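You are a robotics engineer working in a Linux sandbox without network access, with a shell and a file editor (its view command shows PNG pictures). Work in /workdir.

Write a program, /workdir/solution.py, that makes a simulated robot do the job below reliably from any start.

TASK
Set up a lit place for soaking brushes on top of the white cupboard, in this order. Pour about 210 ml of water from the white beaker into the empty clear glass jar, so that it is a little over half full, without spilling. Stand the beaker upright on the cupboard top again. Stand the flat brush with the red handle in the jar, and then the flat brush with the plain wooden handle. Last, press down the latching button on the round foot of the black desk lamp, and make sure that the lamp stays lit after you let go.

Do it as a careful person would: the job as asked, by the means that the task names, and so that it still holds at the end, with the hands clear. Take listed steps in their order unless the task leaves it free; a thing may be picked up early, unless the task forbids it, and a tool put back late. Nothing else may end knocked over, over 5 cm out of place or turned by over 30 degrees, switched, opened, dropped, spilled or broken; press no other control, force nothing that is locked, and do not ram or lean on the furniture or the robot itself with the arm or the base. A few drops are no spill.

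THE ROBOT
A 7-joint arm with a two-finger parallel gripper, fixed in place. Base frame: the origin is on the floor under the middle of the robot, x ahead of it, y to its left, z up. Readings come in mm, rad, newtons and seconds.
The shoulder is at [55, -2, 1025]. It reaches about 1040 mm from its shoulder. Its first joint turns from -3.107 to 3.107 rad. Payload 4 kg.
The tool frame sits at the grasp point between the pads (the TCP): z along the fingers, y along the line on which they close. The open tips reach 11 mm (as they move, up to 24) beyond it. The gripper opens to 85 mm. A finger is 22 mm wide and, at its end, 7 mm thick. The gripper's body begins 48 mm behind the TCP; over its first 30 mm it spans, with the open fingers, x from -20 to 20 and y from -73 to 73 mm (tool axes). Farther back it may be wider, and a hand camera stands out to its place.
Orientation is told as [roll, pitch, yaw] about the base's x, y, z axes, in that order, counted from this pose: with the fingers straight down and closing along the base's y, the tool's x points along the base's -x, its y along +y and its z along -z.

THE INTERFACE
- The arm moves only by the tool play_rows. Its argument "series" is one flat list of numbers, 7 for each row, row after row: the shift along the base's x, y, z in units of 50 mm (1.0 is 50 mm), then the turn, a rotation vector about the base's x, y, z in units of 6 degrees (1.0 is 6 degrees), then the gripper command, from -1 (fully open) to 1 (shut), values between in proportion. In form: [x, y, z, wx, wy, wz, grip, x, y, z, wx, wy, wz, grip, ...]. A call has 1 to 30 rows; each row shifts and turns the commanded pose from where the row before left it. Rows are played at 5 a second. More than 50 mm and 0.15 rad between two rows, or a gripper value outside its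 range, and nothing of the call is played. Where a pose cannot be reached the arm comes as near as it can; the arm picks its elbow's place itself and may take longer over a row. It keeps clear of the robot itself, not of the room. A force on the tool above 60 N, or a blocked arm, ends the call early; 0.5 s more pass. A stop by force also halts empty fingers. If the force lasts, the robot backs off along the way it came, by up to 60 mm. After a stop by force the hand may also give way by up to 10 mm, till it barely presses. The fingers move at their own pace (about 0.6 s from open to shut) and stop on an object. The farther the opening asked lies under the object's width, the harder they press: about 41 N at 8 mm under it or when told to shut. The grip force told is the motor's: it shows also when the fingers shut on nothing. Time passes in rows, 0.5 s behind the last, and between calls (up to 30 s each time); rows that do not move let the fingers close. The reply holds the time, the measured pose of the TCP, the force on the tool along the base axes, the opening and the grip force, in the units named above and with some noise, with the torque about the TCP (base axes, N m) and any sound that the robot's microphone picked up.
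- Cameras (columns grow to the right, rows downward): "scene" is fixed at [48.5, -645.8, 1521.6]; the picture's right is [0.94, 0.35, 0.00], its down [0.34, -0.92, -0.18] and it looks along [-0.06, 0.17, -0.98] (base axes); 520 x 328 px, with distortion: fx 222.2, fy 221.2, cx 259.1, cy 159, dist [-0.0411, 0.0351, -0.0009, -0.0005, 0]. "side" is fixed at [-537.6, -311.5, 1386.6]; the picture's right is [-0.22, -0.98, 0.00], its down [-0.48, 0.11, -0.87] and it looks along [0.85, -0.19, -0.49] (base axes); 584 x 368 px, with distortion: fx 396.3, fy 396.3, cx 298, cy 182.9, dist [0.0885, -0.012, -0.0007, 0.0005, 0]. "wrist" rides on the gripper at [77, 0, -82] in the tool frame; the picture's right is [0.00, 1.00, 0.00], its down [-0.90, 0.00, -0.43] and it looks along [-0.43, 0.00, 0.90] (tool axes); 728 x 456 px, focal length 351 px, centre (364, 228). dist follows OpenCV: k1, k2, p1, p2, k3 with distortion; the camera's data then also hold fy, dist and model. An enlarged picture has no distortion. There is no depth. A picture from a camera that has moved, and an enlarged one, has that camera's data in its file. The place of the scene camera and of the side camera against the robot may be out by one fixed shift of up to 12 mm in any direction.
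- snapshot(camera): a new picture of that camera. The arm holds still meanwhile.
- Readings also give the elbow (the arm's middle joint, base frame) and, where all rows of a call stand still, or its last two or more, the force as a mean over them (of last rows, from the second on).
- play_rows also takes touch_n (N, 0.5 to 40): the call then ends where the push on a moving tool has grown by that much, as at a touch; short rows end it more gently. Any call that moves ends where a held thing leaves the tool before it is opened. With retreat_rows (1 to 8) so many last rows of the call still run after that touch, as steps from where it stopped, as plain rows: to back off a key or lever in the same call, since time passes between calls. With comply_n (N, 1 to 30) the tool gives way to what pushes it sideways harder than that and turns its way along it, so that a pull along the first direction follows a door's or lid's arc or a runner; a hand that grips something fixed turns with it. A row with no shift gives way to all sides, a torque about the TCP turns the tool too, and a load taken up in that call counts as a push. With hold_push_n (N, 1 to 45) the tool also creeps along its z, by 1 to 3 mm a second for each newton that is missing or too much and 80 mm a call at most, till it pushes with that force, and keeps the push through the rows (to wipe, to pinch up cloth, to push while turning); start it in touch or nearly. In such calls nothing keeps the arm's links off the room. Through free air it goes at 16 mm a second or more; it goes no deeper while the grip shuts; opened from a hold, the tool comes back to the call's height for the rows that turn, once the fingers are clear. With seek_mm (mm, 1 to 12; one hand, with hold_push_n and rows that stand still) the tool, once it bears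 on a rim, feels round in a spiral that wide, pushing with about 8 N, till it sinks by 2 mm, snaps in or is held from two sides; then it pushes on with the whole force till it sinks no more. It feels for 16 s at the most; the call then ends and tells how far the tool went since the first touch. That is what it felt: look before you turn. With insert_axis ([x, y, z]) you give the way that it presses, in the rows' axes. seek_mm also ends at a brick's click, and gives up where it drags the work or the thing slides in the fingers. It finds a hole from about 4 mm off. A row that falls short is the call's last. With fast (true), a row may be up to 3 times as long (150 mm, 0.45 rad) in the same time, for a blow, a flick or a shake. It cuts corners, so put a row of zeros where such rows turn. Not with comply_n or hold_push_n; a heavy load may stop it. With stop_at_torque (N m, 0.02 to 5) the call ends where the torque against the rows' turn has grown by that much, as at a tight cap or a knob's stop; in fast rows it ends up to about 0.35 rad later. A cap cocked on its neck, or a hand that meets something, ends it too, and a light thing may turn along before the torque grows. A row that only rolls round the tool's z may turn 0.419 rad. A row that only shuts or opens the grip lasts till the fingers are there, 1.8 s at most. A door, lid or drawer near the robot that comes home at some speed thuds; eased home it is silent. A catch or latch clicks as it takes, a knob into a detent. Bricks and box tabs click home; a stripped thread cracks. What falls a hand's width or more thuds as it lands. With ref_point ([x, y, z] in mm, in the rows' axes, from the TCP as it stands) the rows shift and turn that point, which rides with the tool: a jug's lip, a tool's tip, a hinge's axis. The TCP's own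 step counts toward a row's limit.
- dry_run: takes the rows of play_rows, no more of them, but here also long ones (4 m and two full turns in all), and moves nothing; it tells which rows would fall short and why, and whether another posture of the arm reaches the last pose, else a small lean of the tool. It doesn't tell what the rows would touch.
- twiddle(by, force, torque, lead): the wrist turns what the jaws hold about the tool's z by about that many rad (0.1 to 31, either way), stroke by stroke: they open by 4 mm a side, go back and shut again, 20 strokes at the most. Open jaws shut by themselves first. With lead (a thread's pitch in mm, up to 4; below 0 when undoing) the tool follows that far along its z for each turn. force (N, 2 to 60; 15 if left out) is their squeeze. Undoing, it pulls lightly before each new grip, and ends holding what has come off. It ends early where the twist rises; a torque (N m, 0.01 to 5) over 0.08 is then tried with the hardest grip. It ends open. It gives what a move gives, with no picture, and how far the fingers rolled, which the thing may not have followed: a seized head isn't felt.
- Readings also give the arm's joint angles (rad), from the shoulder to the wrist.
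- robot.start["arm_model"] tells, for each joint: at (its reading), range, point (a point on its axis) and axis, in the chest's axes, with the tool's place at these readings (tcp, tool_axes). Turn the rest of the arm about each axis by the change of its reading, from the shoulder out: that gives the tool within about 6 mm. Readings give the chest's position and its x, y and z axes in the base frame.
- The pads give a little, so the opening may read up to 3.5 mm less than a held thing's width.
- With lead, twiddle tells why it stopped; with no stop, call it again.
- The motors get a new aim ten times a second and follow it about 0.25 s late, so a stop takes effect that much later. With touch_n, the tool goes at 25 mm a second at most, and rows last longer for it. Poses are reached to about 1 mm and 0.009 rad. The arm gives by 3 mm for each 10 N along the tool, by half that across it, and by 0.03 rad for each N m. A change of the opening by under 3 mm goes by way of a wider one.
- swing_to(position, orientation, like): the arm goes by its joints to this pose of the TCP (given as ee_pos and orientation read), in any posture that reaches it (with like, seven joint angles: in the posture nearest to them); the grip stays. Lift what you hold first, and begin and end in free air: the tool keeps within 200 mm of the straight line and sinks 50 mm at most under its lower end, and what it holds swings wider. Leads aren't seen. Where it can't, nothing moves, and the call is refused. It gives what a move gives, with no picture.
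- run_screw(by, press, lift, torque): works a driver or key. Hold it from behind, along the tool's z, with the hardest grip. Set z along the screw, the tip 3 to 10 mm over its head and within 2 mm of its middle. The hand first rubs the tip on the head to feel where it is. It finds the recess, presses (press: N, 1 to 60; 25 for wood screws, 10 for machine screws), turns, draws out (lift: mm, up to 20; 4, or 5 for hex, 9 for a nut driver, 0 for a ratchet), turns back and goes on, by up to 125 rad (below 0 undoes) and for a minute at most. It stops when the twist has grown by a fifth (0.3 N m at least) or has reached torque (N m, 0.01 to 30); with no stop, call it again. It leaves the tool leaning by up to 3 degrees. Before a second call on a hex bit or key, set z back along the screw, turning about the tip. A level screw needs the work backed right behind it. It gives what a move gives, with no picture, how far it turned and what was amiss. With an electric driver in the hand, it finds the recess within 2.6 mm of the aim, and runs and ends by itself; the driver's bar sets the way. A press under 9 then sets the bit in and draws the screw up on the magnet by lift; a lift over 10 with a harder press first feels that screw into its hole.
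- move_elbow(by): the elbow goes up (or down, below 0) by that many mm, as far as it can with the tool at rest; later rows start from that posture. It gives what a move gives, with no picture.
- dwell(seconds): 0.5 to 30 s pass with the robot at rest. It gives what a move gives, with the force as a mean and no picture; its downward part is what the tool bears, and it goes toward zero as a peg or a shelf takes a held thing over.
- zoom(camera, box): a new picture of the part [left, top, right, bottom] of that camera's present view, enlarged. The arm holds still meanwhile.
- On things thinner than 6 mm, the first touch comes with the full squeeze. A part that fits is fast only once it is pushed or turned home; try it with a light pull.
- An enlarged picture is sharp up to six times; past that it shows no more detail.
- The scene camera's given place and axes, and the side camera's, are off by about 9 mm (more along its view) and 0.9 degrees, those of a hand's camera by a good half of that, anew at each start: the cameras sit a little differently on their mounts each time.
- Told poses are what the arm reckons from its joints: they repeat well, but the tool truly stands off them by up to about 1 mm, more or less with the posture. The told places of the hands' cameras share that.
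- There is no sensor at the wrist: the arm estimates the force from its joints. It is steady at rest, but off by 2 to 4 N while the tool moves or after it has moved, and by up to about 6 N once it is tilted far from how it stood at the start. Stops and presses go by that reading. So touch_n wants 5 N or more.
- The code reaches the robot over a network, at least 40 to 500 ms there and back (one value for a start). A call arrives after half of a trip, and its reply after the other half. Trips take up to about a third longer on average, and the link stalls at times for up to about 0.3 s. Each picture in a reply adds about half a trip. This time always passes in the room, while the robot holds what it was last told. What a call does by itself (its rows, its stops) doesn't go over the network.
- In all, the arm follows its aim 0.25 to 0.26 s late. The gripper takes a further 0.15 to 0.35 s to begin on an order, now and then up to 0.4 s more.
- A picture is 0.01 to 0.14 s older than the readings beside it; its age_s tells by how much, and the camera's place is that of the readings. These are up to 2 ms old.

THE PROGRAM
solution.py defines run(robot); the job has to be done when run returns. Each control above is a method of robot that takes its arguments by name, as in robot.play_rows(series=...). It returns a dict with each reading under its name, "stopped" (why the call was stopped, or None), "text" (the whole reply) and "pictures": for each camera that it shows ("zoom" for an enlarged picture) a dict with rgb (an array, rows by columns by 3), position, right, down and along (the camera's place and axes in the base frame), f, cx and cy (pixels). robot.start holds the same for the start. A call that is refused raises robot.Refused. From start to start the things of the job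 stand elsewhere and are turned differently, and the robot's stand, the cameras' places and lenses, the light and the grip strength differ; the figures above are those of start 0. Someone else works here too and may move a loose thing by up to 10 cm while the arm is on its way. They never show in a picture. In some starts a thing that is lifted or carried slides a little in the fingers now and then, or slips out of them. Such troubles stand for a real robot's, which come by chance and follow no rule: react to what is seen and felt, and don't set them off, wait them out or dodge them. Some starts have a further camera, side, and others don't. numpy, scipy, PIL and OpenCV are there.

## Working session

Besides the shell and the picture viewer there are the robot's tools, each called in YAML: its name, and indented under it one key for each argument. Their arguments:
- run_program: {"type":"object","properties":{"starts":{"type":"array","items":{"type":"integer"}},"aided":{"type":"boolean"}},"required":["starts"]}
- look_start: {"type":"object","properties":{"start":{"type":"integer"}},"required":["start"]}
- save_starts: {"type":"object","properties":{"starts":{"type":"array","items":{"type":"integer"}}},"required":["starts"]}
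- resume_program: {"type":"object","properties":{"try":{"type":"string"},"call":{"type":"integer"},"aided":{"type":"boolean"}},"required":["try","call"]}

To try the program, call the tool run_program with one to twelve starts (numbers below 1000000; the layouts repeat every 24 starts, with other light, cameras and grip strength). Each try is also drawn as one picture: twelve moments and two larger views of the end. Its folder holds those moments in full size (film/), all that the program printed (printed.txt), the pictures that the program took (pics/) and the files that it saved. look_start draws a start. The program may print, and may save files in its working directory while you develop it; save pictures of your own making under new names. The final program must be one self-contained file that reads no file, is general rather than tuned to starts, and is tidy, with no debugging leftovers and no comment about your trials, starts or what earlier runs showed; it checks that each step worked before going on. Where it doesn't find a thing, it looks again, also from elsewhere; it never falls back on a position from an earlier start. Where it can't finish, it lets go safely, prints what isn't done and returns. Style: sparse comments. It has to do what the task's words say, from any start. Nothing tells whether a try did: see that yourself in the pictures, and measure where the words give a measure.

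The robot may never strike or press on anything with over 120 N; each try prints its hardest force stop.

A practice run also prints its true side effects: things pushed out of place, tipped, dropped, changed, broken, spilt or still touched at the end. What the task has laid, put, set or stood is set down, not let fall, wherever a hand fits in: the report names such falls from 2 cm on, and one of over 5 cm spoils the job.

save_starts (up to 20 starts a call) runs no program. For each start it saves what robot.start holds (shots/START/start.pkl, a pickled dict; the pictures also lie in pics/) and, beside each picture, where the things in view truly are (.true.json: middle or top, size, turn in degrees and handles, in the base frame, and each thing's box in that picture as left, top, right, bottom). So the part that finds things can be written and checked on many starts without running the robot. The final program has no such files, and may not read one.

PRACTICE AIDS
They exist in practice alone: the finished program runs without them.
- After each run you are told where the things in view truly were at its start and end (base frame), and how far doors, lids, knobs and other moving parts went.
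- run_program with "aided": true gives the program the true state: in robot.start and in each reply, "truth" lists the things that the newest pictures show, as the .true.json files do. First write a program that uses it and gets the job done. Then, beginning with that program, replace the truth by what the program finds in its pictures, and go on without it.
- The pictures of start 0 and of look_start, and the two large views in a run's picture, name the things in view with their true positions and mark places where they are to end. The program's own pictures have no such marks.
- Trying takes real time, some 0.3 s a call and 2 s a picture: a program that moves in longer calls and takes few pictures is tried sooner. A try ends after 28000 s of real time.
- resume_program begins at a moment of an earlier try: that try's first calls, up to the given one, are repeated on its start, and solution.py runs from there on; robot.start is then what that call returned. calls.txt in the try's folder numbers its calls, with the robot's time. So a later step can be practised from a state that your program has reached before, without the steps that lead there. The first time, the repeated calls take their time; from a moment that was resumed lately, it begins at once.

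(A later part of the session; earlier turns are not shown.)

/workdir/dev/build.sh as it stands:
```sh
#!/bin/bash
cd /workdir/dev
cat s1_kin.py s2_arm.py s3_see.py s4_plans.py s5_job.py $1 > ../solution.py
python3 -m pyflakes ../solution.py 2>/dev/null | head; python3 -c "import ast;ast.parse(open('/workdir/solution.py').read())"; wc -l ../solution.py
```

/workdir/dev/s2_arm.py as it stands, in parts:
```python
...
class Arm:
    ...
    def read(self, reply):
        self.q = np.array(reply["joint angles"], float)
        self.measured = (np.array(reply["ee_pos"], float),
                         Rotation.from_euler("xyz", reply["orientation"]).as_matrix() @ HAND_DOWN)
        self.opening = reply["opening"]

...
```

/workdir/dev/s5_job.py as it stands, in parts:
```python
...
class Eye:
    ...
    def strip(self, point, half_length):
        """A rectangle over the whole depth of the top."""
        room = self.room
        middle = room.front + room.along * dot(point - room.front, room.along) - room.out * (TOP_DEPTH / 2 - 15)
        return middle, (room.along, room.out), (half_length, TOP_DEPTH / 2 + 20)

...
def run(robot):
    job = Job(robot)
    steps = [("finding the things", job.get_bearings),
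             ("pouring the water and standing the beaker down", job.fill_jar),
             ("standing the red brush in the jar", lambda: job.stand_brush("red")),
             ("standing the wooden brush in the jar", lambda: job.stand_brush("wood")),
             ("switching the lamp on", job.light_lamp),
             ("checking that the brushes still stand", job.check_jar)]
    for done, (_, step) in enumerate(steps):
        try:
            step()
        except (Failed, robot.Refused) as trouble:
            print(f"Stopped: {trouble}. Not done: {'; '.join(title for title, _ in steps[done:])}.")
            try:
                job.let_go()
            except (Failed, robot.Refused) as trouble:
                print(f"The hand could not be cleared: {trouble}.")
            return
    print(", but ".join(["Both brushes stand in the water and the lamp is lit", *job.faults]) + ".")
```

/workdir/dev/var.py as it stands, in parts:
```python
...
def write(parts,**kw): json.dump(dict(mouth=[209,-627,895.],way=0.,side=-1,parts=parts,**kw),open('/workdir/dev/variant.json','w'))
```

```bash
cd /workdir/dev; grep -v -E "search_ring|= find |> find |pic " ../runs/042_start188/out.txt | cut -c1-170 | head -60
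```

```text
    0 > fill_jar 
    0  = beaker_in_hand V0 ([ 161.6 -361.8  93 -> None 
   54  play_rows call 2 at [ 159.5 -361.8  943.5] F [1.5, 0.5, -2.5] op 3.6 
   56  play_rows call 3 at [ 159.6 -362.4  934.7] F [0.1, -0.1, 2.8] op 3.6 stopped in row 8: the force on the tool changed by as much as was asked; the commanded pose no
   57  play_rows call 4 at [ 159.6 -362.4  934.6] F [1.2, 0.4, 2.1] op 42.0 
   60  > recover 
   62   play_rows call 7 at [ 127.7 -357.2 1038.8] F [-0.2, 0.8, 0.1] op 42.0 
   67   spot jar True [ 438.44 -396.22  895.  ] err [-0.6 -0.2]
   67  > water_in beaker
   70    spot beaker True [ 174.27 -319.13  920.  ] err [-0.7 -1.1]
   70   = water_level V2 beaker [ 174.27 -31 -> 70.86 
   73    spot beaker True [ 174.6  -318.06  920.  ] err [-0.4 -0.1]
   73   = water_level V3 beaker [ 174.6  -31 -> 69.78 
   73  = water_in  -> 362.08 
   73  > take_beaker 
   73   = plan_beaker  -> ((260,-1,35),[-1.87  0.19  0.    1.96 -0.67  1.17  2.02],-27.24) 
   74   play_rows call 14 at [ 175.5 -318.1 1065.6] F [-1.5, -1.0, 0.5] op 42.0 
   79   spot beaker True [ 174.08 -318.14  920.  ] err [-0.9 -0.1]
   82   play_rows call 18 at [ 166.2 -362.9  907.9] F [1.0, -0.2, 1.8] op 42.0 
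   84   play_rows call 19 at [ 166.4 -363.2  908.3] F [2.5, 0.9, 2.9] op 8.4 
   85   TRUTH white beaker [175.0, -318.0, 860.0] -> [175.0, -324.0, 883.0] 142.0 2
   85   = beaker_in_hand V5 ([ 166.4 -363.2  93 -> ([  5.46 -43.92  -5.53],R) 
   88  = take_beaker  -> -1 1.3s
   88  > pour -1 362.08 210.00
   88   = plan_pour ([  5.46 -43.92  -5.53 -> ([-2.83  2.83 95.  ],[0.64 0.77 0.  ]) 
   91   TRUTH white beaker [175.0, -324.0, 883.0] -> [345.0, -318.0, 988.0] 112.0 3
   91   = beaker_in_hand V6 ([ 315.5 -348.7 103 -> ([  5.98 -43.86  -5.97],R) 
   91   spot jar True [ 438.34 -395.85  895.  ] err [-0.7  0.2]
   97   TRUTH white beaker [345.0, -318.0, 988.0] -> [395.0, -446.0, 949.0] 119.0 38
   97   = beaker_in_hand V7 ([ 389.9 -445.6 101 -> ([  5.2  -44.    -6.95],R) 
  103   TRUTH white beaker [395.0, -446.0, 949.0] -> [392.0, -445.0, 937.0] 119.0 43
  103   = beaker_in_hand V8 ([ 393.2 -442.4 100 -> ([  5.5  -43.44  -7.18],R) 
  103   = ring_shows V8 band37 [ 438.34 -39 -> True 
  117  > set_beaker_down 
  120   TRUTH white beaker [392.0, -445.0, 937.0] -> [175.0, -317.0, 987.0] 142.0 0
  120   = beaker_in_hand V9 ([ 166.4 -359.3 103 -> ([  5.61 -44.07  -6.91],R) 
  125   play_rows call 37 at [ 166.7 -360.1  922. ] F [1.0, -0.1, -0.5] op 6.3 
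  128   play_rows call 38 at [ 166.3 -361.1  913.5] F [0.5, 0.5, 0.4] op 6.3 stopped in row 8: the force on the tool changed by as much as was asked; the commanded pose n
  129   play_rows call 39 at [ 166.6 -360.6  913.7] F [0.7, 1.0, 2.1] op 42.0 
  131  > water_in beaker
  133    TRUTH white beaker [175.0, -317.0, 987.0] -> [180.0, -323.0, 860.0] 136.0 0
  133    spot beaker True [ 179.8  -322.76  920.  ] err [-0.2  0.2]
  133   = water_level V10 beaker [ 179.8  -3 -> 34.72 
  136    spot beaker True [ 179.77 -322.15  920.  ] err [-0.2  0.8]
  136   = water_level V11 beaker [ 179.77 -3 -> 33.67 
  136  = water_in  -> 159.19 
  136  > water_in jar
  140    spot jar True [ 437.95 -395.94  895.  ] err [-1.1  0.1]
  140   = water_level V12 jar [ 437.95 -395. -> 55.86 
  145    spot jar True [ 438.93 -396.32  895.  ] err [-0.1 -0.3]
  145   = water_level V13 jar [ 438.93 -396. -> 55.36 
  145  = water_in  -> 211.82 
  145 > stand_brush red
  145  > fetch red
  148    = search_brush V14 red [ 495.   -118. -> (([ 508.78 -171.88  805.  ],R),0.85,True) 
  148    spot red True [461.17 -83.94 805.  ] err [ 1.2 -0.9]
  148   = search_brush V14 wood [ 483.56 -130 -> (None,0.00,False) 
  148   spot wood False [ 583.37 -230.17  805.  ] 
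  148   = plan_brush ([ 508.78 -171.88  805 -> ((150,30,0,1),[0.45 0.21 0.   2.13 0.69 0.9  1.15],-29.35) 
  148   > pick red (150,30,0,1) [0.45 0.21 0.   2.13 0.69 0.9  1.15]
```

View /workdir/runs/042_start188/film.png

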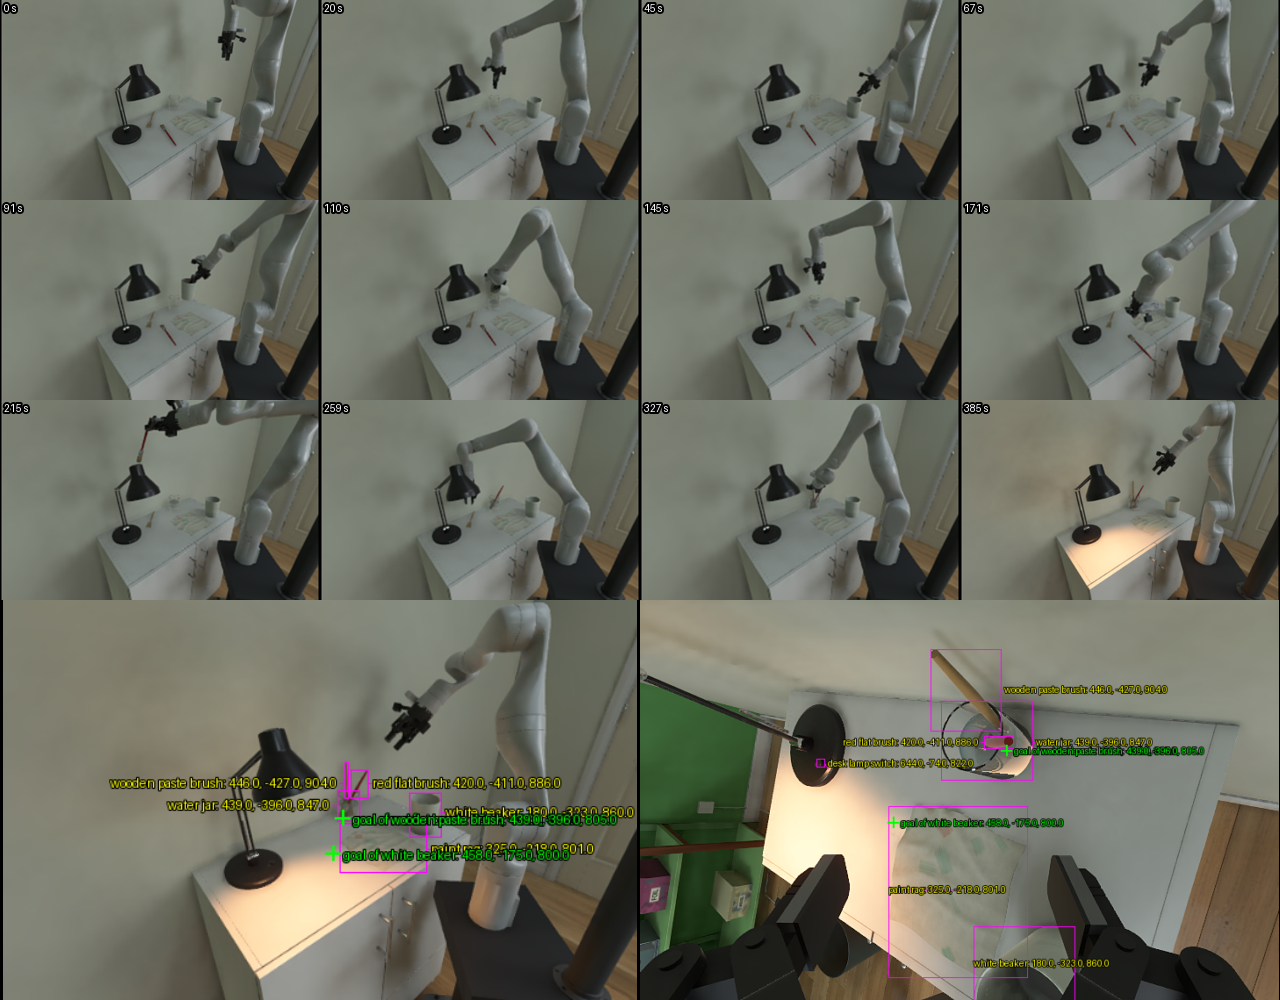

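```bash
cd /workdir/runs; echo fits $(cat 03[2349]_*/out.txt 040_*/out.txt | grep -c beaker_in_hand); grep -H "beaker_in_hand.*None" 03[2349]_*/out.txt 040_*/out.txt | cut -c1-120; cd ../dev; awk 'length>120' s*_*.py; python3 - <<'EOF'
import ast,re,collections
src=''.join(open(f'/workdir/dev/{n}.py').read() for n in ('s1_kin','s2_arm','s3_see','s4_plans','s5_job'))
t=ast.parse(src)
names=collections.Counter(re.findall(r'[A-Za-z_][A-Za-z_0-9]*',src))
for n in ast.walk(t):
    if isinstance(n,(ast.FunctionDef,ast.ClassDef)) and names[n.name]<2: print('unused',n.name)
    if isinstance(n,ast.Name) and isinstance(n.ctx,ast.Store) and names[n.id]<2: print('unused var',n.id)
    if isinstance(n,ast.Attribute) and isinstance(n.ctx,ast.Store) and names[n.attr]<2: print('unused attr',n.attr)
    if isinstance(n,ast.FunctionDef):
        body=ast.unparse(ast.Module(n.body,[]))
        for a in n.args.args:
            if a.arg not in('self','_') and not re.search(r'\b'+a.arg+r'\b',body): print('unused arg',n.name,a.arg)
        stores={m.id for m in ast.walk(n) if isinstance(m,ast.Name) and isinstance(m.ctx,ast.Store)}
        loads={m.id for m in ast.walk(n) if isinstance(m,ast.Name) and isinstance(m.ctx,ast.Load)}
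        for s in stores-loads-{'_'}: print('unused local',n.name,s)
print([l.strip() for l in src.splitlines() if '#' in l])
EOF
```

```text
fits 259
032_start158/out.txt:   62   = beaker_in_hand V10 ([ 185.5 -402.6  9 -> None 
032_start158/out.txt:   97   = beaker_in_hand V15 ([ 281.8 -585.8 10 -> None 
039_start188/out.txt:   52   = beaker_in_hand V10 ([ 161.8 -362.   9 -> None 
039_start188/out.txt:   57   = beaker_in_hand V11 ([ 313.8 -349.5 10 -> None 
unused run
['# Sizes of the things, in mm.', '# ---------------------------------------------------------------- geometry', '# ---------------------------------------------------------------- the room and the arm', '# ---------------------------------------------------------------- seeing', "# The shade between the pads would pass for the handle's neck.", '# ---------------------------------------------------------------- motions', "# A thing has a pose like the tool's. The beaker: middle of the rim, z up its axis, x to the pouring lip.", '# A brush: end of the bristles, z along the handle, x out of the flat side that lay uppermost.', '# ---------------------------------------------------------------- the job', '# ---- pouring', '# ---- the brushes', '# ---- the lamp']
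```

```bash
cd /workdir; cat dev/ends.py; python3 dev/ends.py 039; cat runs/026_start138/printed.txt; grep -v -E "search_ring|= find |> find |pic " runs/026_start138/out.txt | cut -c1-170 | sed -n '25,50p'
```

```text
import sys,glob,cv2,numpy as np
ims=[]
for r in sorted(glob.glob(f'/workdir/runs/{sys.argv[1]}_*')):
    fs=sorted(f for f in glob.glob(r+'/film/*.png'))
    sc=[f for f in fs if 'wrist' not in f]
    a,b=cv2.imread(sc[0]),cv2.imread(sc[-1])
    im=np.hstack([cv2.resize(x,(300,190),interpolation=cv2.INTER_AREA) for x in (a,b)]); cv2.putText(im,r.split('start')[1],(5,18),0,0.6,(0,255,255),2); ims.append(im)
while len(ims)%3: ims.append(ims[0]*0)
cv2.imwrite('/workdir/pics/a.png',np.vstack([np.hstack(ims[i:i+3]) for i in range(0,len(ims),3)]))
Pouring was interrupted: the arm was stopped on its way.
The beaker has slipped out of the fingers.
Trying again: the beaker is not to be seen.
Stopped: the beaker is not to be seen. Not done: pouring the water and standing the beaker down; standing the red brush in the jar; standing the wooden brush in the jar; switching the lamp on; checking that the brushes still stand.
   27  spot wood True [ 599.18 -236.95  805.  ] 
   27 > fill_jar 
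   27  > water_in beaker
   31    spot beaker True [ 360.68 -517.01  920.  ] 
   31   = water_level V7 beaker [ 360.68 -51 -> 70.87 
   35    spot beaker True [ 360.76 -517.28  920.  ] 
   35   = water_level V8 beaker [ 360.76 -51 -> 71.20 
   35  = water_in  -> 366.22 
   35  > take_beaker 
   35   = plan_beaker  -> ((160,-1,35),[-0.75  0.41  0.    1.63  0.7   0.96 -1.54],-11.77) 
   36   play_rows call 19 at [ 318.2 -433.9 1031.2] F [0.1, 1.3, -3.0] op 42.5 
   42   spot beaker True [ 360.96 -517.15  920.  ] 
   45   play_rows call 23 at [ 317.8 -501.3  908.2] F [-1.4, 0.1, -3.7] op 42.5 
   46   play_rows call 24 at [ 318.  -501.4  909.6] F [-0.8, 0.0, -0.4] op 8.8 
   48   = beaker_in_hand V10 ([ 317.6 -501.4  9 -> ([  5.18 -44.18  -6.97],R) 
   50   play_rows call 27 at [ 317.8 -500.8 1033.7] F [0.4, 1.1, -3.8] op 0.0 stopped in row 5: the held thing left the tool; the commanded pose is now the measured one h
   50   ! take_beaker Failed('the arm was stopped on its way')
   50  > recover 
   52   dwell call 28 at [ 317.8 -500.8 1033.5] F [0.2, 1.0, -3.4] op 0.0  heard: thud
   53   play_rows call 29 at [ 317.8 -500.8 1033.5] F [0.1, 1.0, -3.3] op 42.2 
   54   play_rows call 30 at [ 317.7 -501.6 1032.5] F [-0.1, 1.2, -4.1] op 42.2 
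   57   spot jar True [ 444.06 -434.17  895.  ] 
   57  > water_in beaker
   60    spot beaker False [ 360.96 -517.15  920.  ] 
   66    spot beaker False [ 360.96 -517.15  920.  ] 
   66    > sweep (beaker) -50 60
```

View /workdir/pics/a.png

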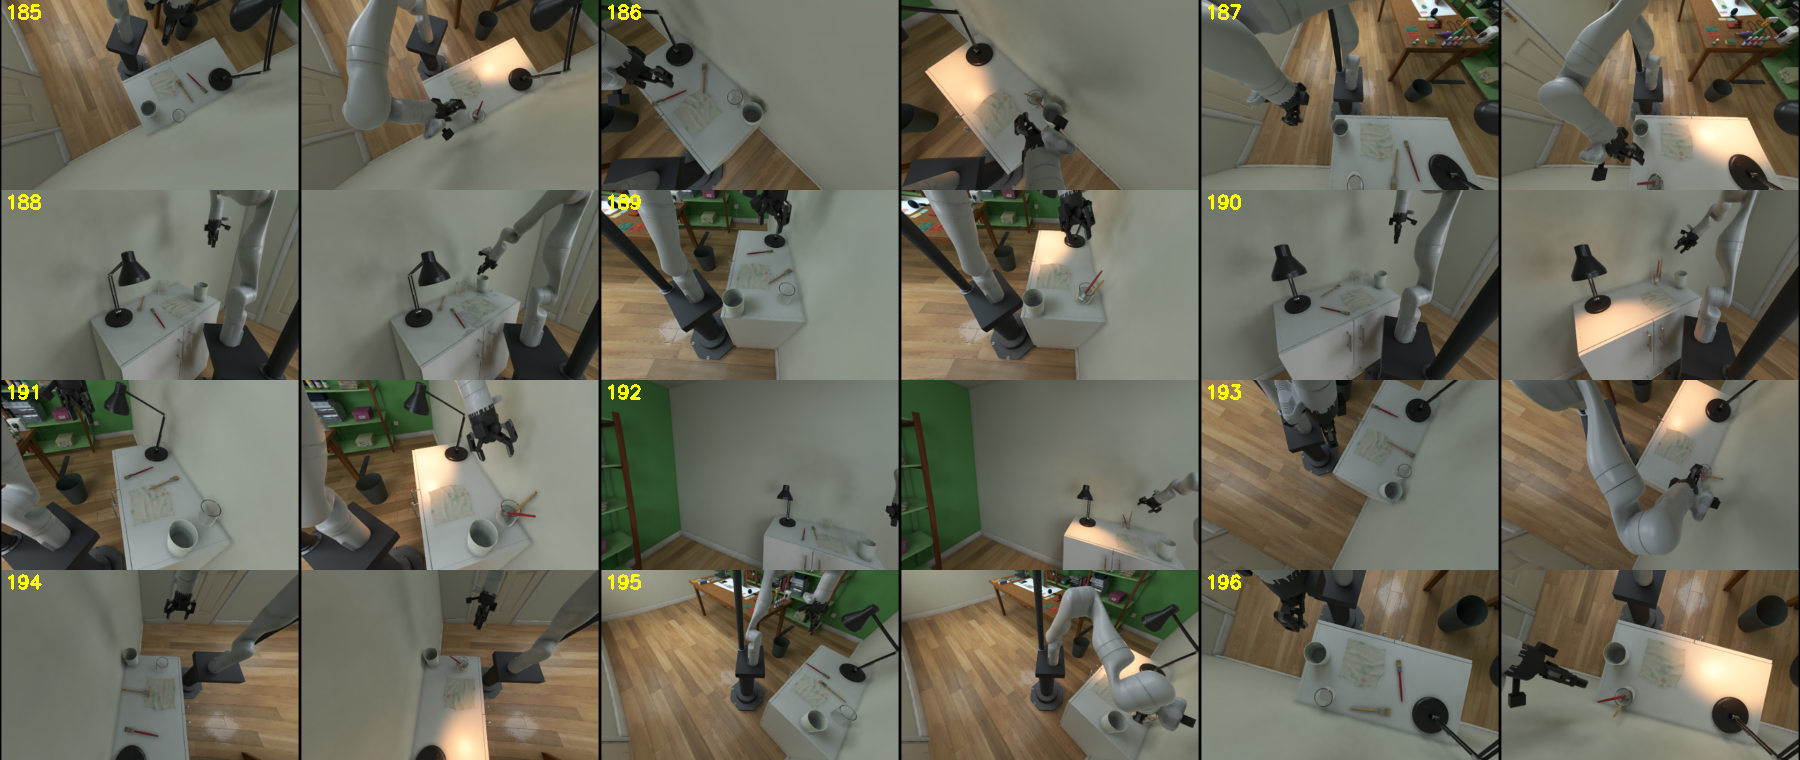

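```bash
cd /workdir/dev; mkdir -p bak3; cp s*_*.py bak3/; python3 - <<'EOF'
p='s5_job.py'; s=open(p).read()
s=s.replace("""            step()
        except (Failed, robot.Refused) as trouble:""","""            step()
        except Exception as trouble:""")
open(p,'w').write(s)
EOF
./build.sh; tail -22 ../solution.py; grep -n -E "open\(|pickle|truth" ../solution.py
```

```text
1858 ../solution.py
                raise Failed(f"{TITLES[name]} no longer stands in the jar")


def run(robot):
    job = Job(robot)
    steps = [("finding the things", job.get_bearings),
             ("pouring the water and standing the beaker down", job.fill_jar),
             ("standing the red brush in the jar", lambda: job.stand_brush("red")),
             ("standing the wooden brush in the jar", lambda: job.stand_brush("wood")),
             ("switching the lamp on", job.light_lamp),
             ("checking that the brushes still stand", job.check_jar)]
    for done, (_, step) in enumerate(steps):
        try:
            step()
        except Exception as trouble:
            print(f"Stopped: {trouble}. Not done: {'; '.join(title for title, _ in steps[done:])}.")
            try:
                job.let_go()
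            except (Failed, robot.Refused) as trouble:
                print(f"The hand could not be cleared: {trouble}.")
            return
    print(", but ".join(["Both brushes stand in the water and the lamp is lit", *job.faults]) + ".")
```

run_program:
  starts: [197,198,199,296,297,298,299,300,301,302,303,304]
  aided: false

```text
start 197: the program ran to its end; ended at 374 s after 157 calls; force stops 0; side effects: none; picture: runs/043_start197/film.png
truly, at the start (base frame, mm): white beaker middle [265.0, -460.0, 860.0], turned -1.0 degrees; water jar middle [424.0, -561.0, 847.0], turned 127.0 degrees; supply cupboard top top [564.0, -281.0, 800.0], turned -135.0 degrees; red flat brush middle [654.0, -180.0, 805.0], turned 137.0 degrees; water jar top [424.0, -561.0, 805.0], turned 127.0 degrees; wooden paste brush middle [651.0, -368.0, 805.0], turned -109.0 degrees; desk lamp switch middle [750.0, -180.0, 822.0], slid to -0.0 (shut 0.0, open 2.0)
truly, at the end (base frame, mm): white beaker middle [268.0, -460.0, 860.0], turned 2.0 degrees; water jar middle [424.0, -561.0, 847.0], turned 127.0 degrees; supply cupboard top top [564.0, -281.0, 800.0], turned -135.0 degrees; red flat brush middle [411.0, -580.0, 886.0], turned 58.0 degrees; water jar top [424.0, -561.0, 805.0], turned 127.0 degrees; wooden paste brush middle [439.0, -588.0, 904.0], turned 117.0 degrees; desk lamp switch middle [750.0, -180.0, 822.0], slid to -0.0 (shut 0.0, open 2.0); paint rag middle [431.0, -324.0, 801.0], its own corners [[285.0, -326.0, 801.0], [422.0, -464.0, 801.0], [563.0, -327.0, 802.0], [427.0, -189.0, 802.0]], 100% lying open
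truly, parts that move: desk lamp switch slides from 0 (shut) to 2 (open) mm: -0 at the start, -0 to 1.6 on the way, -0 at the end; right supply cupboard door turns from 0 (shut) to 108 (open) degrees: 0 at the start, 0 to 0 on the way, 0 at the end; left supply cupboard door turns from 0 (shut) to 108 (open) degrees: 0 at the start, 0 to 0 on the way, 0 at the end
The jar holds about 209 ml.
Trying again: the red brush has been moved.
Both brushes stand in the water and the lamp is lit.

start 198: the program ran to its end; ended at 324 s after 133 calls; force stops 0; side effects: none; picture: runs/043_start198/film.png
truly, at the start (base frame, mm): white beaker middle [392.0, -418.0, 860.0], turned -11.0 degrees; water jar middle [538.0, -529.0, 847.0], turned 51.0 degrees; supply cupboard top top [635.0, -210.0, 800.0], turned -135.0 degrees; red flat brush middle [608.0, -85.0, 805.0], turned -45.0 degrees; water jar top [538.0, -529.0, 805.0], turned 51.0 degrees; wooden paste brush middle [578.0, -125.0, 805.0], turned 137.0 degrees; desk lamp switch middle [821.0, -109.0, 822.0], slid to -0.0 (shut 0.0, open 2.0)
truly, at the end (base frame, mm): white beaker middle [391.0, -419.0, 860.0], turned -11.0 degrees; water jar middle [538.0, -529.0, 847.0], turned 51.0 degrees; supply cupboard top top [635.0, -210.0, 800.0], turned -135.0 degrees; red flat brush middle [538.0, -505.0, 887.0], turned -90.0 degrees; water jar top [538.0, -529.0, 805.0], turned 51.0 degrees; wooden paste brush middle [507.0, -528.0, 905.0], turned 4.0 degrees; desk lamp switch middle [821.0, -109.0, 822.0], slid to -0.0 (shut 0.0, open 2.0); paint rag middle [502.0, -254.0, 801.0], its own corners [[356.0, -255.0, 801.0], [493.0, -393.0, 801.0], [634.0, -256.0, 802.0], [498.0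, -118.0, 802.0]], 100% lying open
truly, parts that move: desk lamp switch slides from 0 (shut) to 2 (open) mm: -0 at the start, -0 to 1.4 on the way, -0 at the end; right supply cupboard door turns from 0 (shut) to 108 (open) degrees: 0 at the start, 0 to 0 on the way, 0 at the end; left supply cupboard door turns from 0 (shut) to 108 (open) degrees: 0 at the start, 0 to 0 on the way, 0 at the end
The jar holds about 206 ml.
Both brushes stand in the water and the lamp is lit.

start 199: the program ran to its end; ended at 309 s after 160 calls; force stops 0; side effects: none; picture: runs/043_start199/film.png
truly, at the start (base frame, mm): white beaker middle [228.0, -372.0, 860.0], turned -3.0 degrees; water jar middle [335.0, -453.0, 847.0], turned 13.0 degrees; supply cupboard top top [494.0, -140.0, 800.0], turned -135.0 degrees; red flat brush middle [590.0, -141.0, 805.0], turned 129.0 degrees; water jar top [335.0, -453.0, 805.0], turned 13.0 degrees; wooden paste brush middle [482.0, -255.0, 806.0], turned 125.0 degrees; desk lamp switch middle [680.0, -38.0, 822.0], slid to -0.0 (shut 0.0, open 2.0); paint rag middle [360.0, -183.0, 801.0], its own corners [[214.0, -184.0, 801.0], [351.0, -323.0, 801.0], [492.0, -186.0, 802.0], [356.0, -47.0, 802.0]], 100% lying open
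truly, at the end (base frame, mm): white beaker middle [227.0, -376.0, 860.0], turned -7.0 degrees; water jar middle [335.0, -453.0, 847.0], turned 13.0 degrees; supply cupboard top top [494.0, -140.0, 800.0], turned -135.0 degrees; red flat brush middle [325.0, -475.0, 886.0], turned 61.0 degrees; water jar top [335.0, -453.0, 805.0], turned 13.0 degrees; wooden paste brush middle [468.0, -249.0, 805.0], turned 40.0 degrees; desk lamp switch middle [680.0, -38.0, 822.0], slid to -0.0 (shut 0.0, open 2.0); paint rag middle [360.0, -183.0, 801.0], its own corners [[214.0, -184.0, 801.0], [351.0, -323.0, 801.0], [492.0, -186.0, 802.0], [356.0, -47.0, 802.0]], 100% lying open; desk lamp middle [662.0, 46.0, 1028.0], turned -135.0 degrees
truly, parts that move: desk lamp switch slides from 0 (shut) to 2 (open) mm: -0 at the start, -0 to -0 on the way, -0 at the end; left supply cupboard door turns from 0 (shut) to 108 (open) degrees: 0 at the start, 0 to 0 on the way, 0 at the end; right supply cupboard door turns from 0 (shut) to 108 (open) degrees: 0 at the start, 0 to 0 on the way, 0 at the end
The jar holds about 207 ml.
Trying again: the arm was stopped on its way.
Trying again: the arm was stopped on its way.
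Trying again: the arm was stopped on its way.
Trying again: the arm was stopped on its way.
Trying again: the arm was stopped on its way.
Trying again: the arm was stopped on its way.
Trying again: the arm was stopped on its way.
Stopped: the arm was stopped on its way. Not done: standing the wooden brush in the jar; switching the lamp on; checking that the brushes still stand.

start 296: the program ran to its end; ended at 263 s after 129 calls; force stops 0; side effects: none; picture: runs/043_start296/film.png
truly, at the start (base frame, mm): white beaker middle [62.0, -482.0, 860.0], turned 166.0 degrees; water jar middle [209.0, -627.0, 847.0], turned -168.0 degrees; supply cupboard top top [400.0, -498.0, 800.0], turned 180.0 degrees; red flat brush middle [466.0, -482.0, 805.0], turned -71.0 degrees; water jar top [209.0, -627.0, 805.0], turned -168.0 degrees; wooden paste brush middle [349.0, -590.0, 805.0], turned -80.0 degrees; desk lamp switch middle [603.0, -558.0, 822.0], slid to -0.0 (shut 0.0, open 2.0); paint rag middle [275.0, -434.0, 801.0], its own corners [[171.0, -332.0, 801.0], [170.0, -527.0, 801.0], [366.0, -529.0, 801.0], [368.0, -335.0, 802.0]], 100% lying open
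truly, at the end (base frame, mm): white beaker middle [60.0, -481.0, 860.0], turned 162.0 degrees; water jar middle [209.0, -627.0, 847.0], turned -168.0 degrees; supply cupboard top top [400.0, -498.0, 800.0], turned 180.0 degrees; red flat brush middle [232.0, -622.0, 886.0], turned -168.0 degrees; water jar top [209.0, -627.0, 805.0], turned -168.0 degrees; wooden paste brush middle [223.0, -656.0, 900.0], turned 117.0 degrees; desk lamp switch middle [603.0, -558.0, 822.0], slid to -0.0 (shut 0.0, open 2.0); paint rag middle [276.0, -435.0, 801.0], its own corners [[171.0, -332.0, 801.0], [170.0, -527.0, 801.0], [367.0, -530.0, 802.0], [369.0, -336.0, 802.0]], 100% lying open
truly, parts that move: desk lamp switch slides from 0 (shut) to 2 (open) mm: -0 at the start, -0 to 2 on the way, -0 at the end; right supply cupboard door turns from 0 (shut) to 108 (open) degrees: 0 at the start, 0 to 0 on the way, 0 at the end; left supply cupboard door turns from 0 (shut) to 108 (open) degrees: 0 at the start, 0 to 0 on the way, 0 at the end
The jar holds about 213 ml.
Both brushes stand in the water and the lamp is lit.

start 297: the program ran to its end; ended at 361 s after 154 calls; force stops 0; side effects: none; picture: runs/043_start297/film.png
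truly, at the start (base frame, mm): white beaker middle [290.0, -427.0, 860.0], turned 91.0 degrees; water jar middle [492.0, -371.0, 847.0], turned -137.0 degrees; supply cupboard top top [529.0, -175.0, 800.0], turned -135.0 degrees; red flat brush middle [545.0, -61.0, 805.0], turned -35.0 degrees; water jar top [492.0, -371.0, 805.0], turned -137.0 degrees; wooden paste brush middle [621.0, -262.0, 805.0], turned -162.0 degrees; desk lamp switch middle [715.0, -74.0, 822.0], slid to -0.0 (shut 0.0, open 2.0); paint rag middle [396.0, -218.0, 801.0], its own corners [[249.0, -220.0, 801.0], [387.0, -358.0, 801.0], [527.0, -221.0, 802.0], [391.0, -83.0, 802.0]], 100% lying open
truly, at the end (base frame, mm): white beaker middle [286.0, -429.0, 860.0], turned 90.0 degrees; water jar middle [492.0, -371.0, 847.0], turned -137.0 degrees; supply cupboard top top [529.0, -175.0, 800.0], turned -135.0 degrees; red flat brush middle [515.0, -363.0, 886.0], turned -165.0 degrees; water jar top [492.0, -371.0, 805.0], turned -137.0 degrees; wooden paste brush middle [500.0, -401.0, 904.0], turned 104.0 degrees; desk lamp switch middle [715.0, -74.0, 822.0], slid to -0.0 (shut 0.0, open 2.0); paint rag middle [396.0, -219.0, 801.0], its own corners [[250.0, -219.0, 801.0], [386.0, -359.0, 801.0], [528.0, -222.0, 802.0], [393.0, -83.0, 802.0]], 100% lying open
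truly, parts that move: desk lamp switch slides from 0 (shut) to 2 (open) mm: -0 at the start, -0 to 1.6 on the way, -0 at the end; left supply cupboard door turns from 0 (shut) to 108 (open) degrees: 0 at the start, 0 to 0 on the way, 0 at the end; right supply cupboard door turns from 0 (shut) to 108 (open) degrees: 0 at the start, 0 to 0 on the way, 0 at the end
The jar holds about 214 ml.
Both brushes stand in the water and the lamp is lit.

start 298: the program ran to its end; ended at 368 s after 177 calls; force stops 0; side effects: none; picture: runs/043_start298/film.png
truly, at the start (base frame, mm): white beaker middle [199.0, -355.0, 860.0], turned 154.0 degrees; water jar middle [386.0, -509.0, 847.0], turned -103.0 degrees; supply cupboard top top [494.0, -211.0, 800.0], turned -135.0 degrees; red flat brush middle [567.0, -107.0, 805.0], turned -53.0 degrees; water jar top [386.0, -509.0, 805.0], turned -103.0 degrees; wooden paste brush middle [519.0, -266.0, 805.0], turned 107.0 degrees; desk lamp switch middle [680.0, -109.0, 822.0], slid to -0.0 (shut 0.0, open 2.0); desk lamp middle [662.0, -25.0, 1028.0], turned -135.0 degrees; paint rag middle [360.0, -254.0, 801.0], its own corners [[214.0, -255.0, 801.0], [351.0, -394.0, 801.0], [492.0, -257.0, 802.0], [356.0, -118.0, 802.0]], 100% lying open
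truly, at the end (base frame, mm): white beaker middle [201.0, -351.0, 860.0], turned 155.0 degrees; water jar middle [386.0, -509.0, 847.0], turned -103.0 degrees; supply cupboard top top [494.0, -211.0, 800.0], turned -135.0 degrees; red flat brush middle [408.0, -499.0, 886.0], turned -154.0 degrees; water jar top [386.0, -509.0, 805.0], turned -103.0 degrees; wooden paste brush middle [385.0, -478.0, 905.0], turned -83.0 degrees; desk lamp switch middle [680.0, -109.0, 822.0], slid to -0.0 (shut 0.0, open 2.0); paint rag middle [360.0, -254.0, 801.0], its own corners [[214.0, -255.0, 801.0], [351.0, -394.0, 801.0], [492.0, -257.0, 802.0], [356.0, -118.0, 802.0]], 100% lying open
truly, parts that move: desk lamp switch slides from 0 (shut) to 2 (open) mm: -0 at the start, -0 to 1.6 on the way, -0 at the end; right supply cupboard door turns from 0 (shut) to 108 (open) degrees: 0 at the start, 0 to 0 on the way, 0 at the end; left supply cupboard door turns from 0 (shut) to 108 (open) degrees: 0 at the start, 0 to 0 on the way, 0 at the end
The jar holds about 208 ml.
Both brushes stand in the water and the lamp is lit.

start 299: the program ran to its end; ended at 249 s after 129 calls; force stops 0; side effects: none; picture: runs/043_start299/film.png
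truly, at the start (base frame, mm): white beaker middle [33.0, -457.0, 860.0], turned -161.0 degrees; water jar middle [49.0, -609.0, 847.0], turned -42.0 degrees; supply cupboard top top [350.0, -498.0, 800.0], turned -180.0 degrees; red flat brush middle [373.0, -404.0, 805.0], turned 96.0 degrees; water jar top [49.0, -609.0, 805.0], turned -42.0 degrees; wooden paste brush middle [383.0, -586.0, 805.0], turned -6.0 degrees; desk lamp switch middle [553.0, -558.0, 822.0], slid to -0.0 (shut 0.0, open 2.0); paint rag middle [225.0, -434.0, 801.0], its own corners [[121.0, -332.0, 801.0], [120.0, -527.0, 801.0], [317.0, -529.0, 802.0], [318.0, -335.0, 802.0]], 100% lying open
truly, at the end (base frame, mm): white beaker middle [30.0, -458.0, 860.0], turned -165.0 degrees; water jar middle [49.0, -609.0, 847.0], turned -42.0 degrees; supply cupboard top top [350.0, -498.0, 800.0], turned -180.0 degrees; red flat brush middle [29.0, -622.0, 886.0], turned 30.0 degrees; water jar top [49.0, -609.0, 805.0], turned -42.0 degrees; wooden paste brush middle [24.0, -588.0, 904.0], turned -37.0 degrees; desk lamp switch middle [553.0, -558.0, 822.0], slid to -0.0 (shut 0.0, open 2.0); paint rag middle [225.0, -434.0, 801.0], its own corners [[121.0, -332.0, 801.0], [120.0, -527.0, 801.0], [317.0, -529.0, 802.0], [318.0, -335.0, 802.0]], 100% lying open
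truly, parts that move: desk lamp switch slides from 0 (shut) to 2 (open) mm: -0 at the start, -0 to 2 on the way, -0 at the end; right supply cupboard door turns from 0 (shut) to 108 (open) degrees: 0 at the start, 0 to 0 on the way, 0 at the end; left supply cupboard door turns from 0 (shut) to 108 (open) degrees: 0 at the start, 0 to 0 on the way, 0 at the end
The jar holds about 208 ml.
Both brushes stand in the water and the lamp is lit.

start 300: the program ran to its end; ended at 336 s after 171 calls; force stops 0; side effects: none; picture: runs/043_start300/film.png
truly, at the start (base frame, mm): white beaker middle [76.0, -599.0, 860.0], turned 152.0 degrees; water jar middle [225.0, -647.0, 847.0], turned -18.0 degrees; supply cupboard top top [400.0, -498.0, 800.0], turned 180.0 degrees; red flat brush middle [488.0, -472.0, 805.0], turned -120.0 degrees; water jar top [225.0, -647.0, 805.0], turned -18.0 degrees; wooden paste brush middle [387.0, -485.0, 805.0], turned 87.0 degrees; desk lamp switch middle [603.0, -558.0, 822.0], slid to -0.0 (shut 0.0, open 2.0)
truly, at the end (base frame, mm): white beaker middle [77.0, -598.0, 860.0], turned 153.0 degrees; water jar middle [225.0, -647.0, 847.0], turned -18.0 degrees; supply cupboard top top [400.0, -498.0, 800.0], turned 180.0 degrees; red flat brush middle [237.0, -627.0, 886.0], turned -121.0 degrees; water jar top [225.0, -647.0, 805.0], turned -18.0 degrees; wooden paste brush middle [201.0, -625.0, 904.0], turned -33.0 degrees; desk lamp switch middle [603.0, -558.0, 822.0], slid to -0.0 (shut 0.0, open 2.0); paint rag middle [275.0, -435.0, 801.0], its own corners [[172.0, -331.0, 801.0], [169.0, -526.0, 801.0], [365.0, -532.0, 802.0], [370.0, -338.0, 802.0]], 100% lying open
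truly, parts that move: desk lamp switch slides from 0 (shut) to 2 (open) mm: -0 at the start, -0 to 2 on the way, -0 at the end; left supply cupboard door turns from 0 (shut) to 108 (open) degrees: 0 at the start, 0 to 0 on the way, 0 at the end; right supply cupboard door turns from 0 (shut) to 108 (open) degrees: 0 at the start, 0 to 0 on the way, 0 at the end
The jar holds about 206 ml.
Both brushes stand in the water and the lamp is lit.

start 301: the program ran to its end; ended at 276 s after 134 calls; force stops 0; side effects: none; picture: runs/043_start301/film.png
truly, at the start (base frame, mm): white beaker middle [192.0, -228.0, 860.0], turned -79.0 degrees; water jar middle [324.0, -392.0, 847.0], turned -79.0 degrees; supply cupboard top top [529.0, -104.0, 800.0], turned -135.0 degrees; red flat brush middle [561.0, -6.0, 805.0], turned 145.0 degrees; water jar top [324.0, -392.0, 805.0], turned -79.0 degrees; wooden paste brush middle [595.0, -233.0, 805.0], turned -124.0 degrees; desk lamp switch middle [715.0, -3.0, 822.0], slid to -0.0 (shut 0.0, open 2.0); paint rag middle [396.0, -148.0, 801.0], its own corners [[250.0, -149.0, 801.0], [387.0, -287.0, 801.0], [528.0, -150.0, 802.0], [391.0, -12.0, 802.0]], 100% lying open
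truly, at the end (base frame, mm): white beaker middle [189.0, -226.0, 860.0], turned -81.0 degrees; water jar middle [324.0, -392.0, 847.0], turned -79.0 degrees; supply cupboard top top [529.0, -104.0, 800.0], turned -135.0 degrees; red flat brush middle [312.0, -411.0, 886.0], turned 58.0 degrees; water jar top [324.0, -392.0, 805.0], turned -79.0 degrees; wooden paste brush middle [292.0, -390.0, 905.0], turned 0.0 degrees; desk lamp switch middle [715.0, -3.0, 822.0], slid to -0.0 (shut 0.0, open 2.0); paint rag middle [396.0, -148.0, 801.0], its own corners [[250.0, -149.0, 801.0], [387.0, -287.0, 801.0], [528.0, -150.0, 802.0], [391.0, -12.0, 802.0]], 100% lying open
truly, parts that move: desk lamp switch slides from 0 (shut) to 2 (open) mm: -0 at the start, -0 to 1.6 on the way, -0 at the end; right supply cupboard door turns from 0 (shut) to 108 (open) degrees: 0 at the start, 0 to 0 on the way, 0 at the end; left supply cupboard door turns from 0 (shut) to 108 (open) degrees: 0 at the start, 0 to 0 on the way, 0 at the end
The jar holds about 202 ml.
Both brushes stand in the water and the lamp is lit.

start 302: the program ran to its end; ended at 358 s after 153 calls; force stops 0; side effects: none; picture: runs/043_start302/film.png
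truly, at the start (base frame, mm): white beaker middle [209.0, -363.0, 860.0], turned -65.0 degrees; water jar middle [342.0, -556.0, 847.0], turned -12.0 degrees; supply cupboard top top [529.0, -246.0, 800.0], turned -135.0 degrees; red flat brush middle [584.0, -191.0, 805.0], turned -31.0 degrees; water jar top [342.0, -556.0, 805.0], turned -12.0 degrees; wooden paste brush middle [616.0, -364.0, 805.0], turned 43.0 degrees; desk lamp switch middle [715.0, -144.0, 822.0], slid to -0.0 (shut 0.0, open 2.0); paint rag middle [396.0, -289.0, 801.0], its own corners [[250.0, -290.0, 801.0], [387.0, -429.0, 801.0], [528.0, -292.0, 802.0], [392.0, -153.0, 802.0]], 100% lying open
truly, at the end (base frame, mm): white beaker middle [209.0, -365.0, 860.0], turned -69.0 degrees; water jar middle [342.0, -556.0, 847.0], turned -12.0 degrees; supply cupboard top top [529.0, -246.0, 800.0], turned -135.0 degrees; red flat brush middle [335.0, -578.0, 886.0], turned 74.0 degrees; water jar top [342.0, -556.0, 805.0], turned -12.0 degrees; wooden paste brush middle [367.0, -577.0, 904.0], turned 135.0 degrees; desk lamp switch middle [715.0, -144.0, 822.0], slid to -0.0 (shut 0.0, open 2.0); paint rag middle [396.0, -289.0, 801.0], its own corners [[250.0, -290.0, 801.0], [387.0, -429.0, 801.0], [528.0, -292.0, 802.0], [392.0, -153.0, 802.0]], 100% lying open
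truly, parts that move: desk lamp switch slides from 0 (shut) to 2 (open) mm: -0 at the start, -0 to 1.7 on the way, -0 at the end; right supply cupboard door turns from 0 (shut) to 108 (open) degrees: 0 at the start, 0 to 0 on the way, 0 at the end; left supply cupboard door turns from 0 (shut) to 108 (open) degrees: 0 at the start, 0 to 0 on the way, 0 at the end
The jar holds about 205 ml.
Trying again: the arm was stopped on its way.
The wooden brush has slipped out of the fingers.
Both brushes stand in the water and the lamp is lit.

start 303: the program ran to its end; ended at 349 s after 180 calls; force stops 0; side effects: spilled 22 ml or g; something was spilt; picture: runs/043_start303/film.png
truly, at the start (base frame, mm): white beaker middle [392.0, -496.0, 860.0], turned 10.0 degrees; water jar middle [482.0, -377.0, 847.0], turned -121.0 degrees; supply cupboard top top [529.0, -175.0, 800.0], turned -135.0 degrees; red flat brush middle [565.0, -70.0, 805.0], turned -21.0 degrees; water jar top [482.0, -377.0, 805.0], turned -121.0 degrees; wooden paste brush middle [615.0, -278.0, 805.0], turned 64.0 degrees; desk lamp switch middle [715.0, -74.0, 822.0], slid to -0.0 (shut 0.0, open 2.0); paint rag middle [396.0, -218.0, 801.0], its own corners [[250.0, -220.0, 801.0], [387.0, -358.0, 801.0], [528.0, -221.0, 802.0], [392.0, -83.0, 802.0]], 100% lying open
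truly, at the end (base frame, mm): white beaker middle [364.0, -505.0, 860.0], turned 1.0 degrees; water jar middle [482.0, -377.0, 847.0], turned -121.0 degrees; supply cupboard top top [529.0, -175.0, 800.0], turned -135.0 degrees; red flat brush middle [505.0, -373.0, 886.0], turned -167.0 degrees; water jar top [482.0, -377.0, 805.0], turned -121.0 degrees; wooden paste brush middle [492.0, -408.0, 904.0], turned 99.0 degrees; desk lamp switch middle [715.0, -74.0, 822.0], slid to -0.0 (shut 0.0, open 2.0); paint rag middle [396.0, -218.0, 801.0], its own corners [[250.0, -220.0, 801.0], [387.0, -358.0, 801.0], [528.0, -221.0, 802.0], [392.0, -83.0, 802.0]], 100% lying open
truly, parts that move: desk lamp switch slides from 0 (shut) to 2 (open) mm: -0 at the start, -0 to 1.7 on the way, -0 at the end; left supply cupboard door turns from 0 (shut) to 108 (open) degrees: 0 at the start, 0 to 0 on the way, 0 at the end; right supply cupboard door turns from 0 (shut) to 108 (open) degrees: 0 at the start, 0 to 0 on the way, 0 at the end
Pouring was interrupted: the arm was stopped on its way.
The beaker has slipped out of the fingers.
The jar holds about 208 ml.
Both brushes stand in the water and the lamp is lit, but about 24 ml of water seem to have been spilled.

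start 304: the program ran to its end; ended at 368 s after 165 calls; force stops 0; side effects: none; picture: runs/043_start304/film.png
truly, at the start (base frame, mm): white beaker middle [258.0, -269.0, 860.0], turned -3.0 degrees; water jar middle [407.0, -479.0, 847.0], turned 123.0 degrees; supply cupboard top top [564.0, -140.0, 800.0], turned -135.0 degrees; red flat brush middle [588.0, -54.0, 805.0], turned 116.0 degrees; water jar top [407.0, -479.0, 805.0], turned 123.0 degrees; wooden paste brush middle [553.0, -350.0, 805.0], turned -168.0 degrees; desk lamp switch middle [750.0, -39.0, 822.0], slid to -0.0 (shut 0.0, open 2.0); paint rag middle [431.0, -183.0, 801.0], its own corners [[285.0, -185.0, 801.0], [422.0, -323.0, 801.0], [563.0, -186.0, 802.0], [427.0, -47.0, 802.0]], 100% lying open
truly, at the end (base frame, mm): white beaker middle [256.0, -268.0, 860.0], turned -7.0 degrees; water jar middle [407.0, -479.0, 847.0], turned 123.0 degrees; supply cupboard top top [564.0, -140.0, 800.0], turned -135.0 degrees; red flat brush middle [388.0, -492.0, 886.0], turned 35.0 degrees; water jar top [407.0, -479.0, 805.0], turned 123.0 degrees; wooden paste brush middle [415.0, -509.0, 905.0], turned 109.0 degrees; paint rag middle [431.0, -183.0, 801.0], its own corners [[285.0, -185.0, 801.0], [422.0, -323.0, 801.0], [563.0, -186.0, 802.0], [427.0, -47.0, 802.0]], 100% lying open
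truly, parts that move: desk lamp switch slides from 0 (shut) to 2 (open) mm: -0 at the start, -0 to 1.6 on the way, -0 at the end; right supply cupboard door turns from 0 (shut) to 108 (open) degrees: 0 at the start, 0 to 0 on the way, 0 at the end; left supply cupboard door turns from 0 (shut) to 108 (open) degrees: 0 at the start, 0 to 0 on the way, 0 at the end
The jar holds about 206 ml.
Trying again: the arm was stopped on its way.
The wooden brush has slipped out of the fingers.
Both brushes stand in the water and the lamp is lit.
```

```bash
cd /workdir/runs; tail -75 043_start199/calls.txt | tr '\n' ';' | cut -c1-2500; echo; ls 043_start199/pics | tail -30 | tr '\n' ' '; echo; sed -n 15,50p 043_start303/calls.txt | tr '\n' ';'
```

```text
75 153.6 s play_rows;76 153.8 s snapshot;77 156.2 s play_rows;78 158.9 s play_rows;79 159.8 s play_rows;80 161.3 s play_rows;81 162.8 s play_rows;82 165.5 s play_rows;83 169.3 s swing_to;84 169.5 s snapshot;85 173.3 s swing_to;86 173.5 s snapshot;87 176.2 s play_rows;88 181.7 s play_rows;89 184.8 s play_rows;90 185.7 s play_rows;91 187.0 s play_rows;92 189.8 s play_rows;93 190.0 s snapshot;94 193.4 s swing_to;95 193.6 s snapshot;96 196.5 s swing_to;97 196.7 s snapshot;98 198.5 s play_rows;99 201.0 s swing_to;100 202.9 s play_rows;101 203.1 s snapshot;102 205.5 s play_rows;103 208.2 s play_rows;104 209.1 s play_rows;105 210.6 s play_rows;106 212.1 s play_rows;107 216.0 s play_rows;108 218.0 s play_rows;109 219.9 s play_rows;110 221.5 s play_rows;111 224.4 s play_rows;112 227.7 s swing_to;113 227.9 s snapshot;114 229.6 s play_rows;115 232.4 s swing_to;116 234.3 s play_rows;117 234.6 s snapshot;118 237.0 s play_rows;119 239.5 s play_rows;120 240.4 s play_rows;121 241.9 s play_rows;122 243.4 s play_rows;123 246.1 s play_rows;124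 249.9 s swing_to;125 253.3 s swing_to;126 260.3 s play_rows;127 262.0 s play_rows;128 263.7 s dwell;129 265.5 s play_rows;130 267.2 s dwell;131 268.9 s play_rows;132 270.7 s dwell;133 272.4 s play_rows;134 274.1 s dwell;135 275.9 s play_rows;136 277.6 s dwell;137 279.2 s play_rows;138 280.9 s dwell;139 282.6 s play_rows;140 284.3 s dwell;141 286.1 s play_rows;142 287.8 s dwell;143 293.5 s play_rows;144 299.2 s play_rows;145 301.3 s play_rows;146 303.3 s play_rows;147 305.2 s play_rows;148 306.6 s play_rows;149 309.3 s play_rows;

065_wrist.json 065_wrist.png 067_wrist.json 067_wrist.png 070_wrist.json 070_wrist.png 072_wrist.json 072_wrist.png 077_wrist.json 077_wrist.png 092_wrist.json 092_wrist.png 097_wrist.json 097_wrist.png 106_wrist.json 106_wrist.png 109_wrist.json 109_wrist.png 117_wrist.json 117_wrist.png 119_wrist.json 119_wrist.png 122_wrist.json 122_wrist.png 126_wrist.json 126_wrist.png 140_wrist.json 140_wrist.png 145_wrist.json 145_wrist.png 
15 32.4 s swing_to;16 32.5 s snapshot;17 34.9 s swing_to;18 37.0 s swing_to;19 37.1 s snapshot;20 39.1 s play_rows;21 41.8 s swing_to;22 43.2 s play_rows;23 43.2 s snapshot;24 46.1 s play_rows;25 47.3 s play_rows;26 48.7 s play_rows;27 48.7 s snapshot;28 50.9 s play_rows;29 52.0 s play_rows;30 53.5 s dwell;31 54.7 s play_rows;32 56.7 s swing_to;33 56.7 s snapshot;34 60.1 s swing_to;35 60.1 s snapshot;36 62.6 s swing_to;37 64.8 s swing_to;38 64.9 s snapshot;39 66.1 s play_rows;40 68.8 s swing_to;41 70.1 s play_rows;42 70.2 s snapshot;43 73.1 s play_rows;44 74.9 s play_rows;45 76.5 s play_rows;46 76.5 s snapshot;47 78.7 s play_rows;48 81.7 s play_rows;49 81.7 s snapshot;50 86.2 s play_rows;
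```

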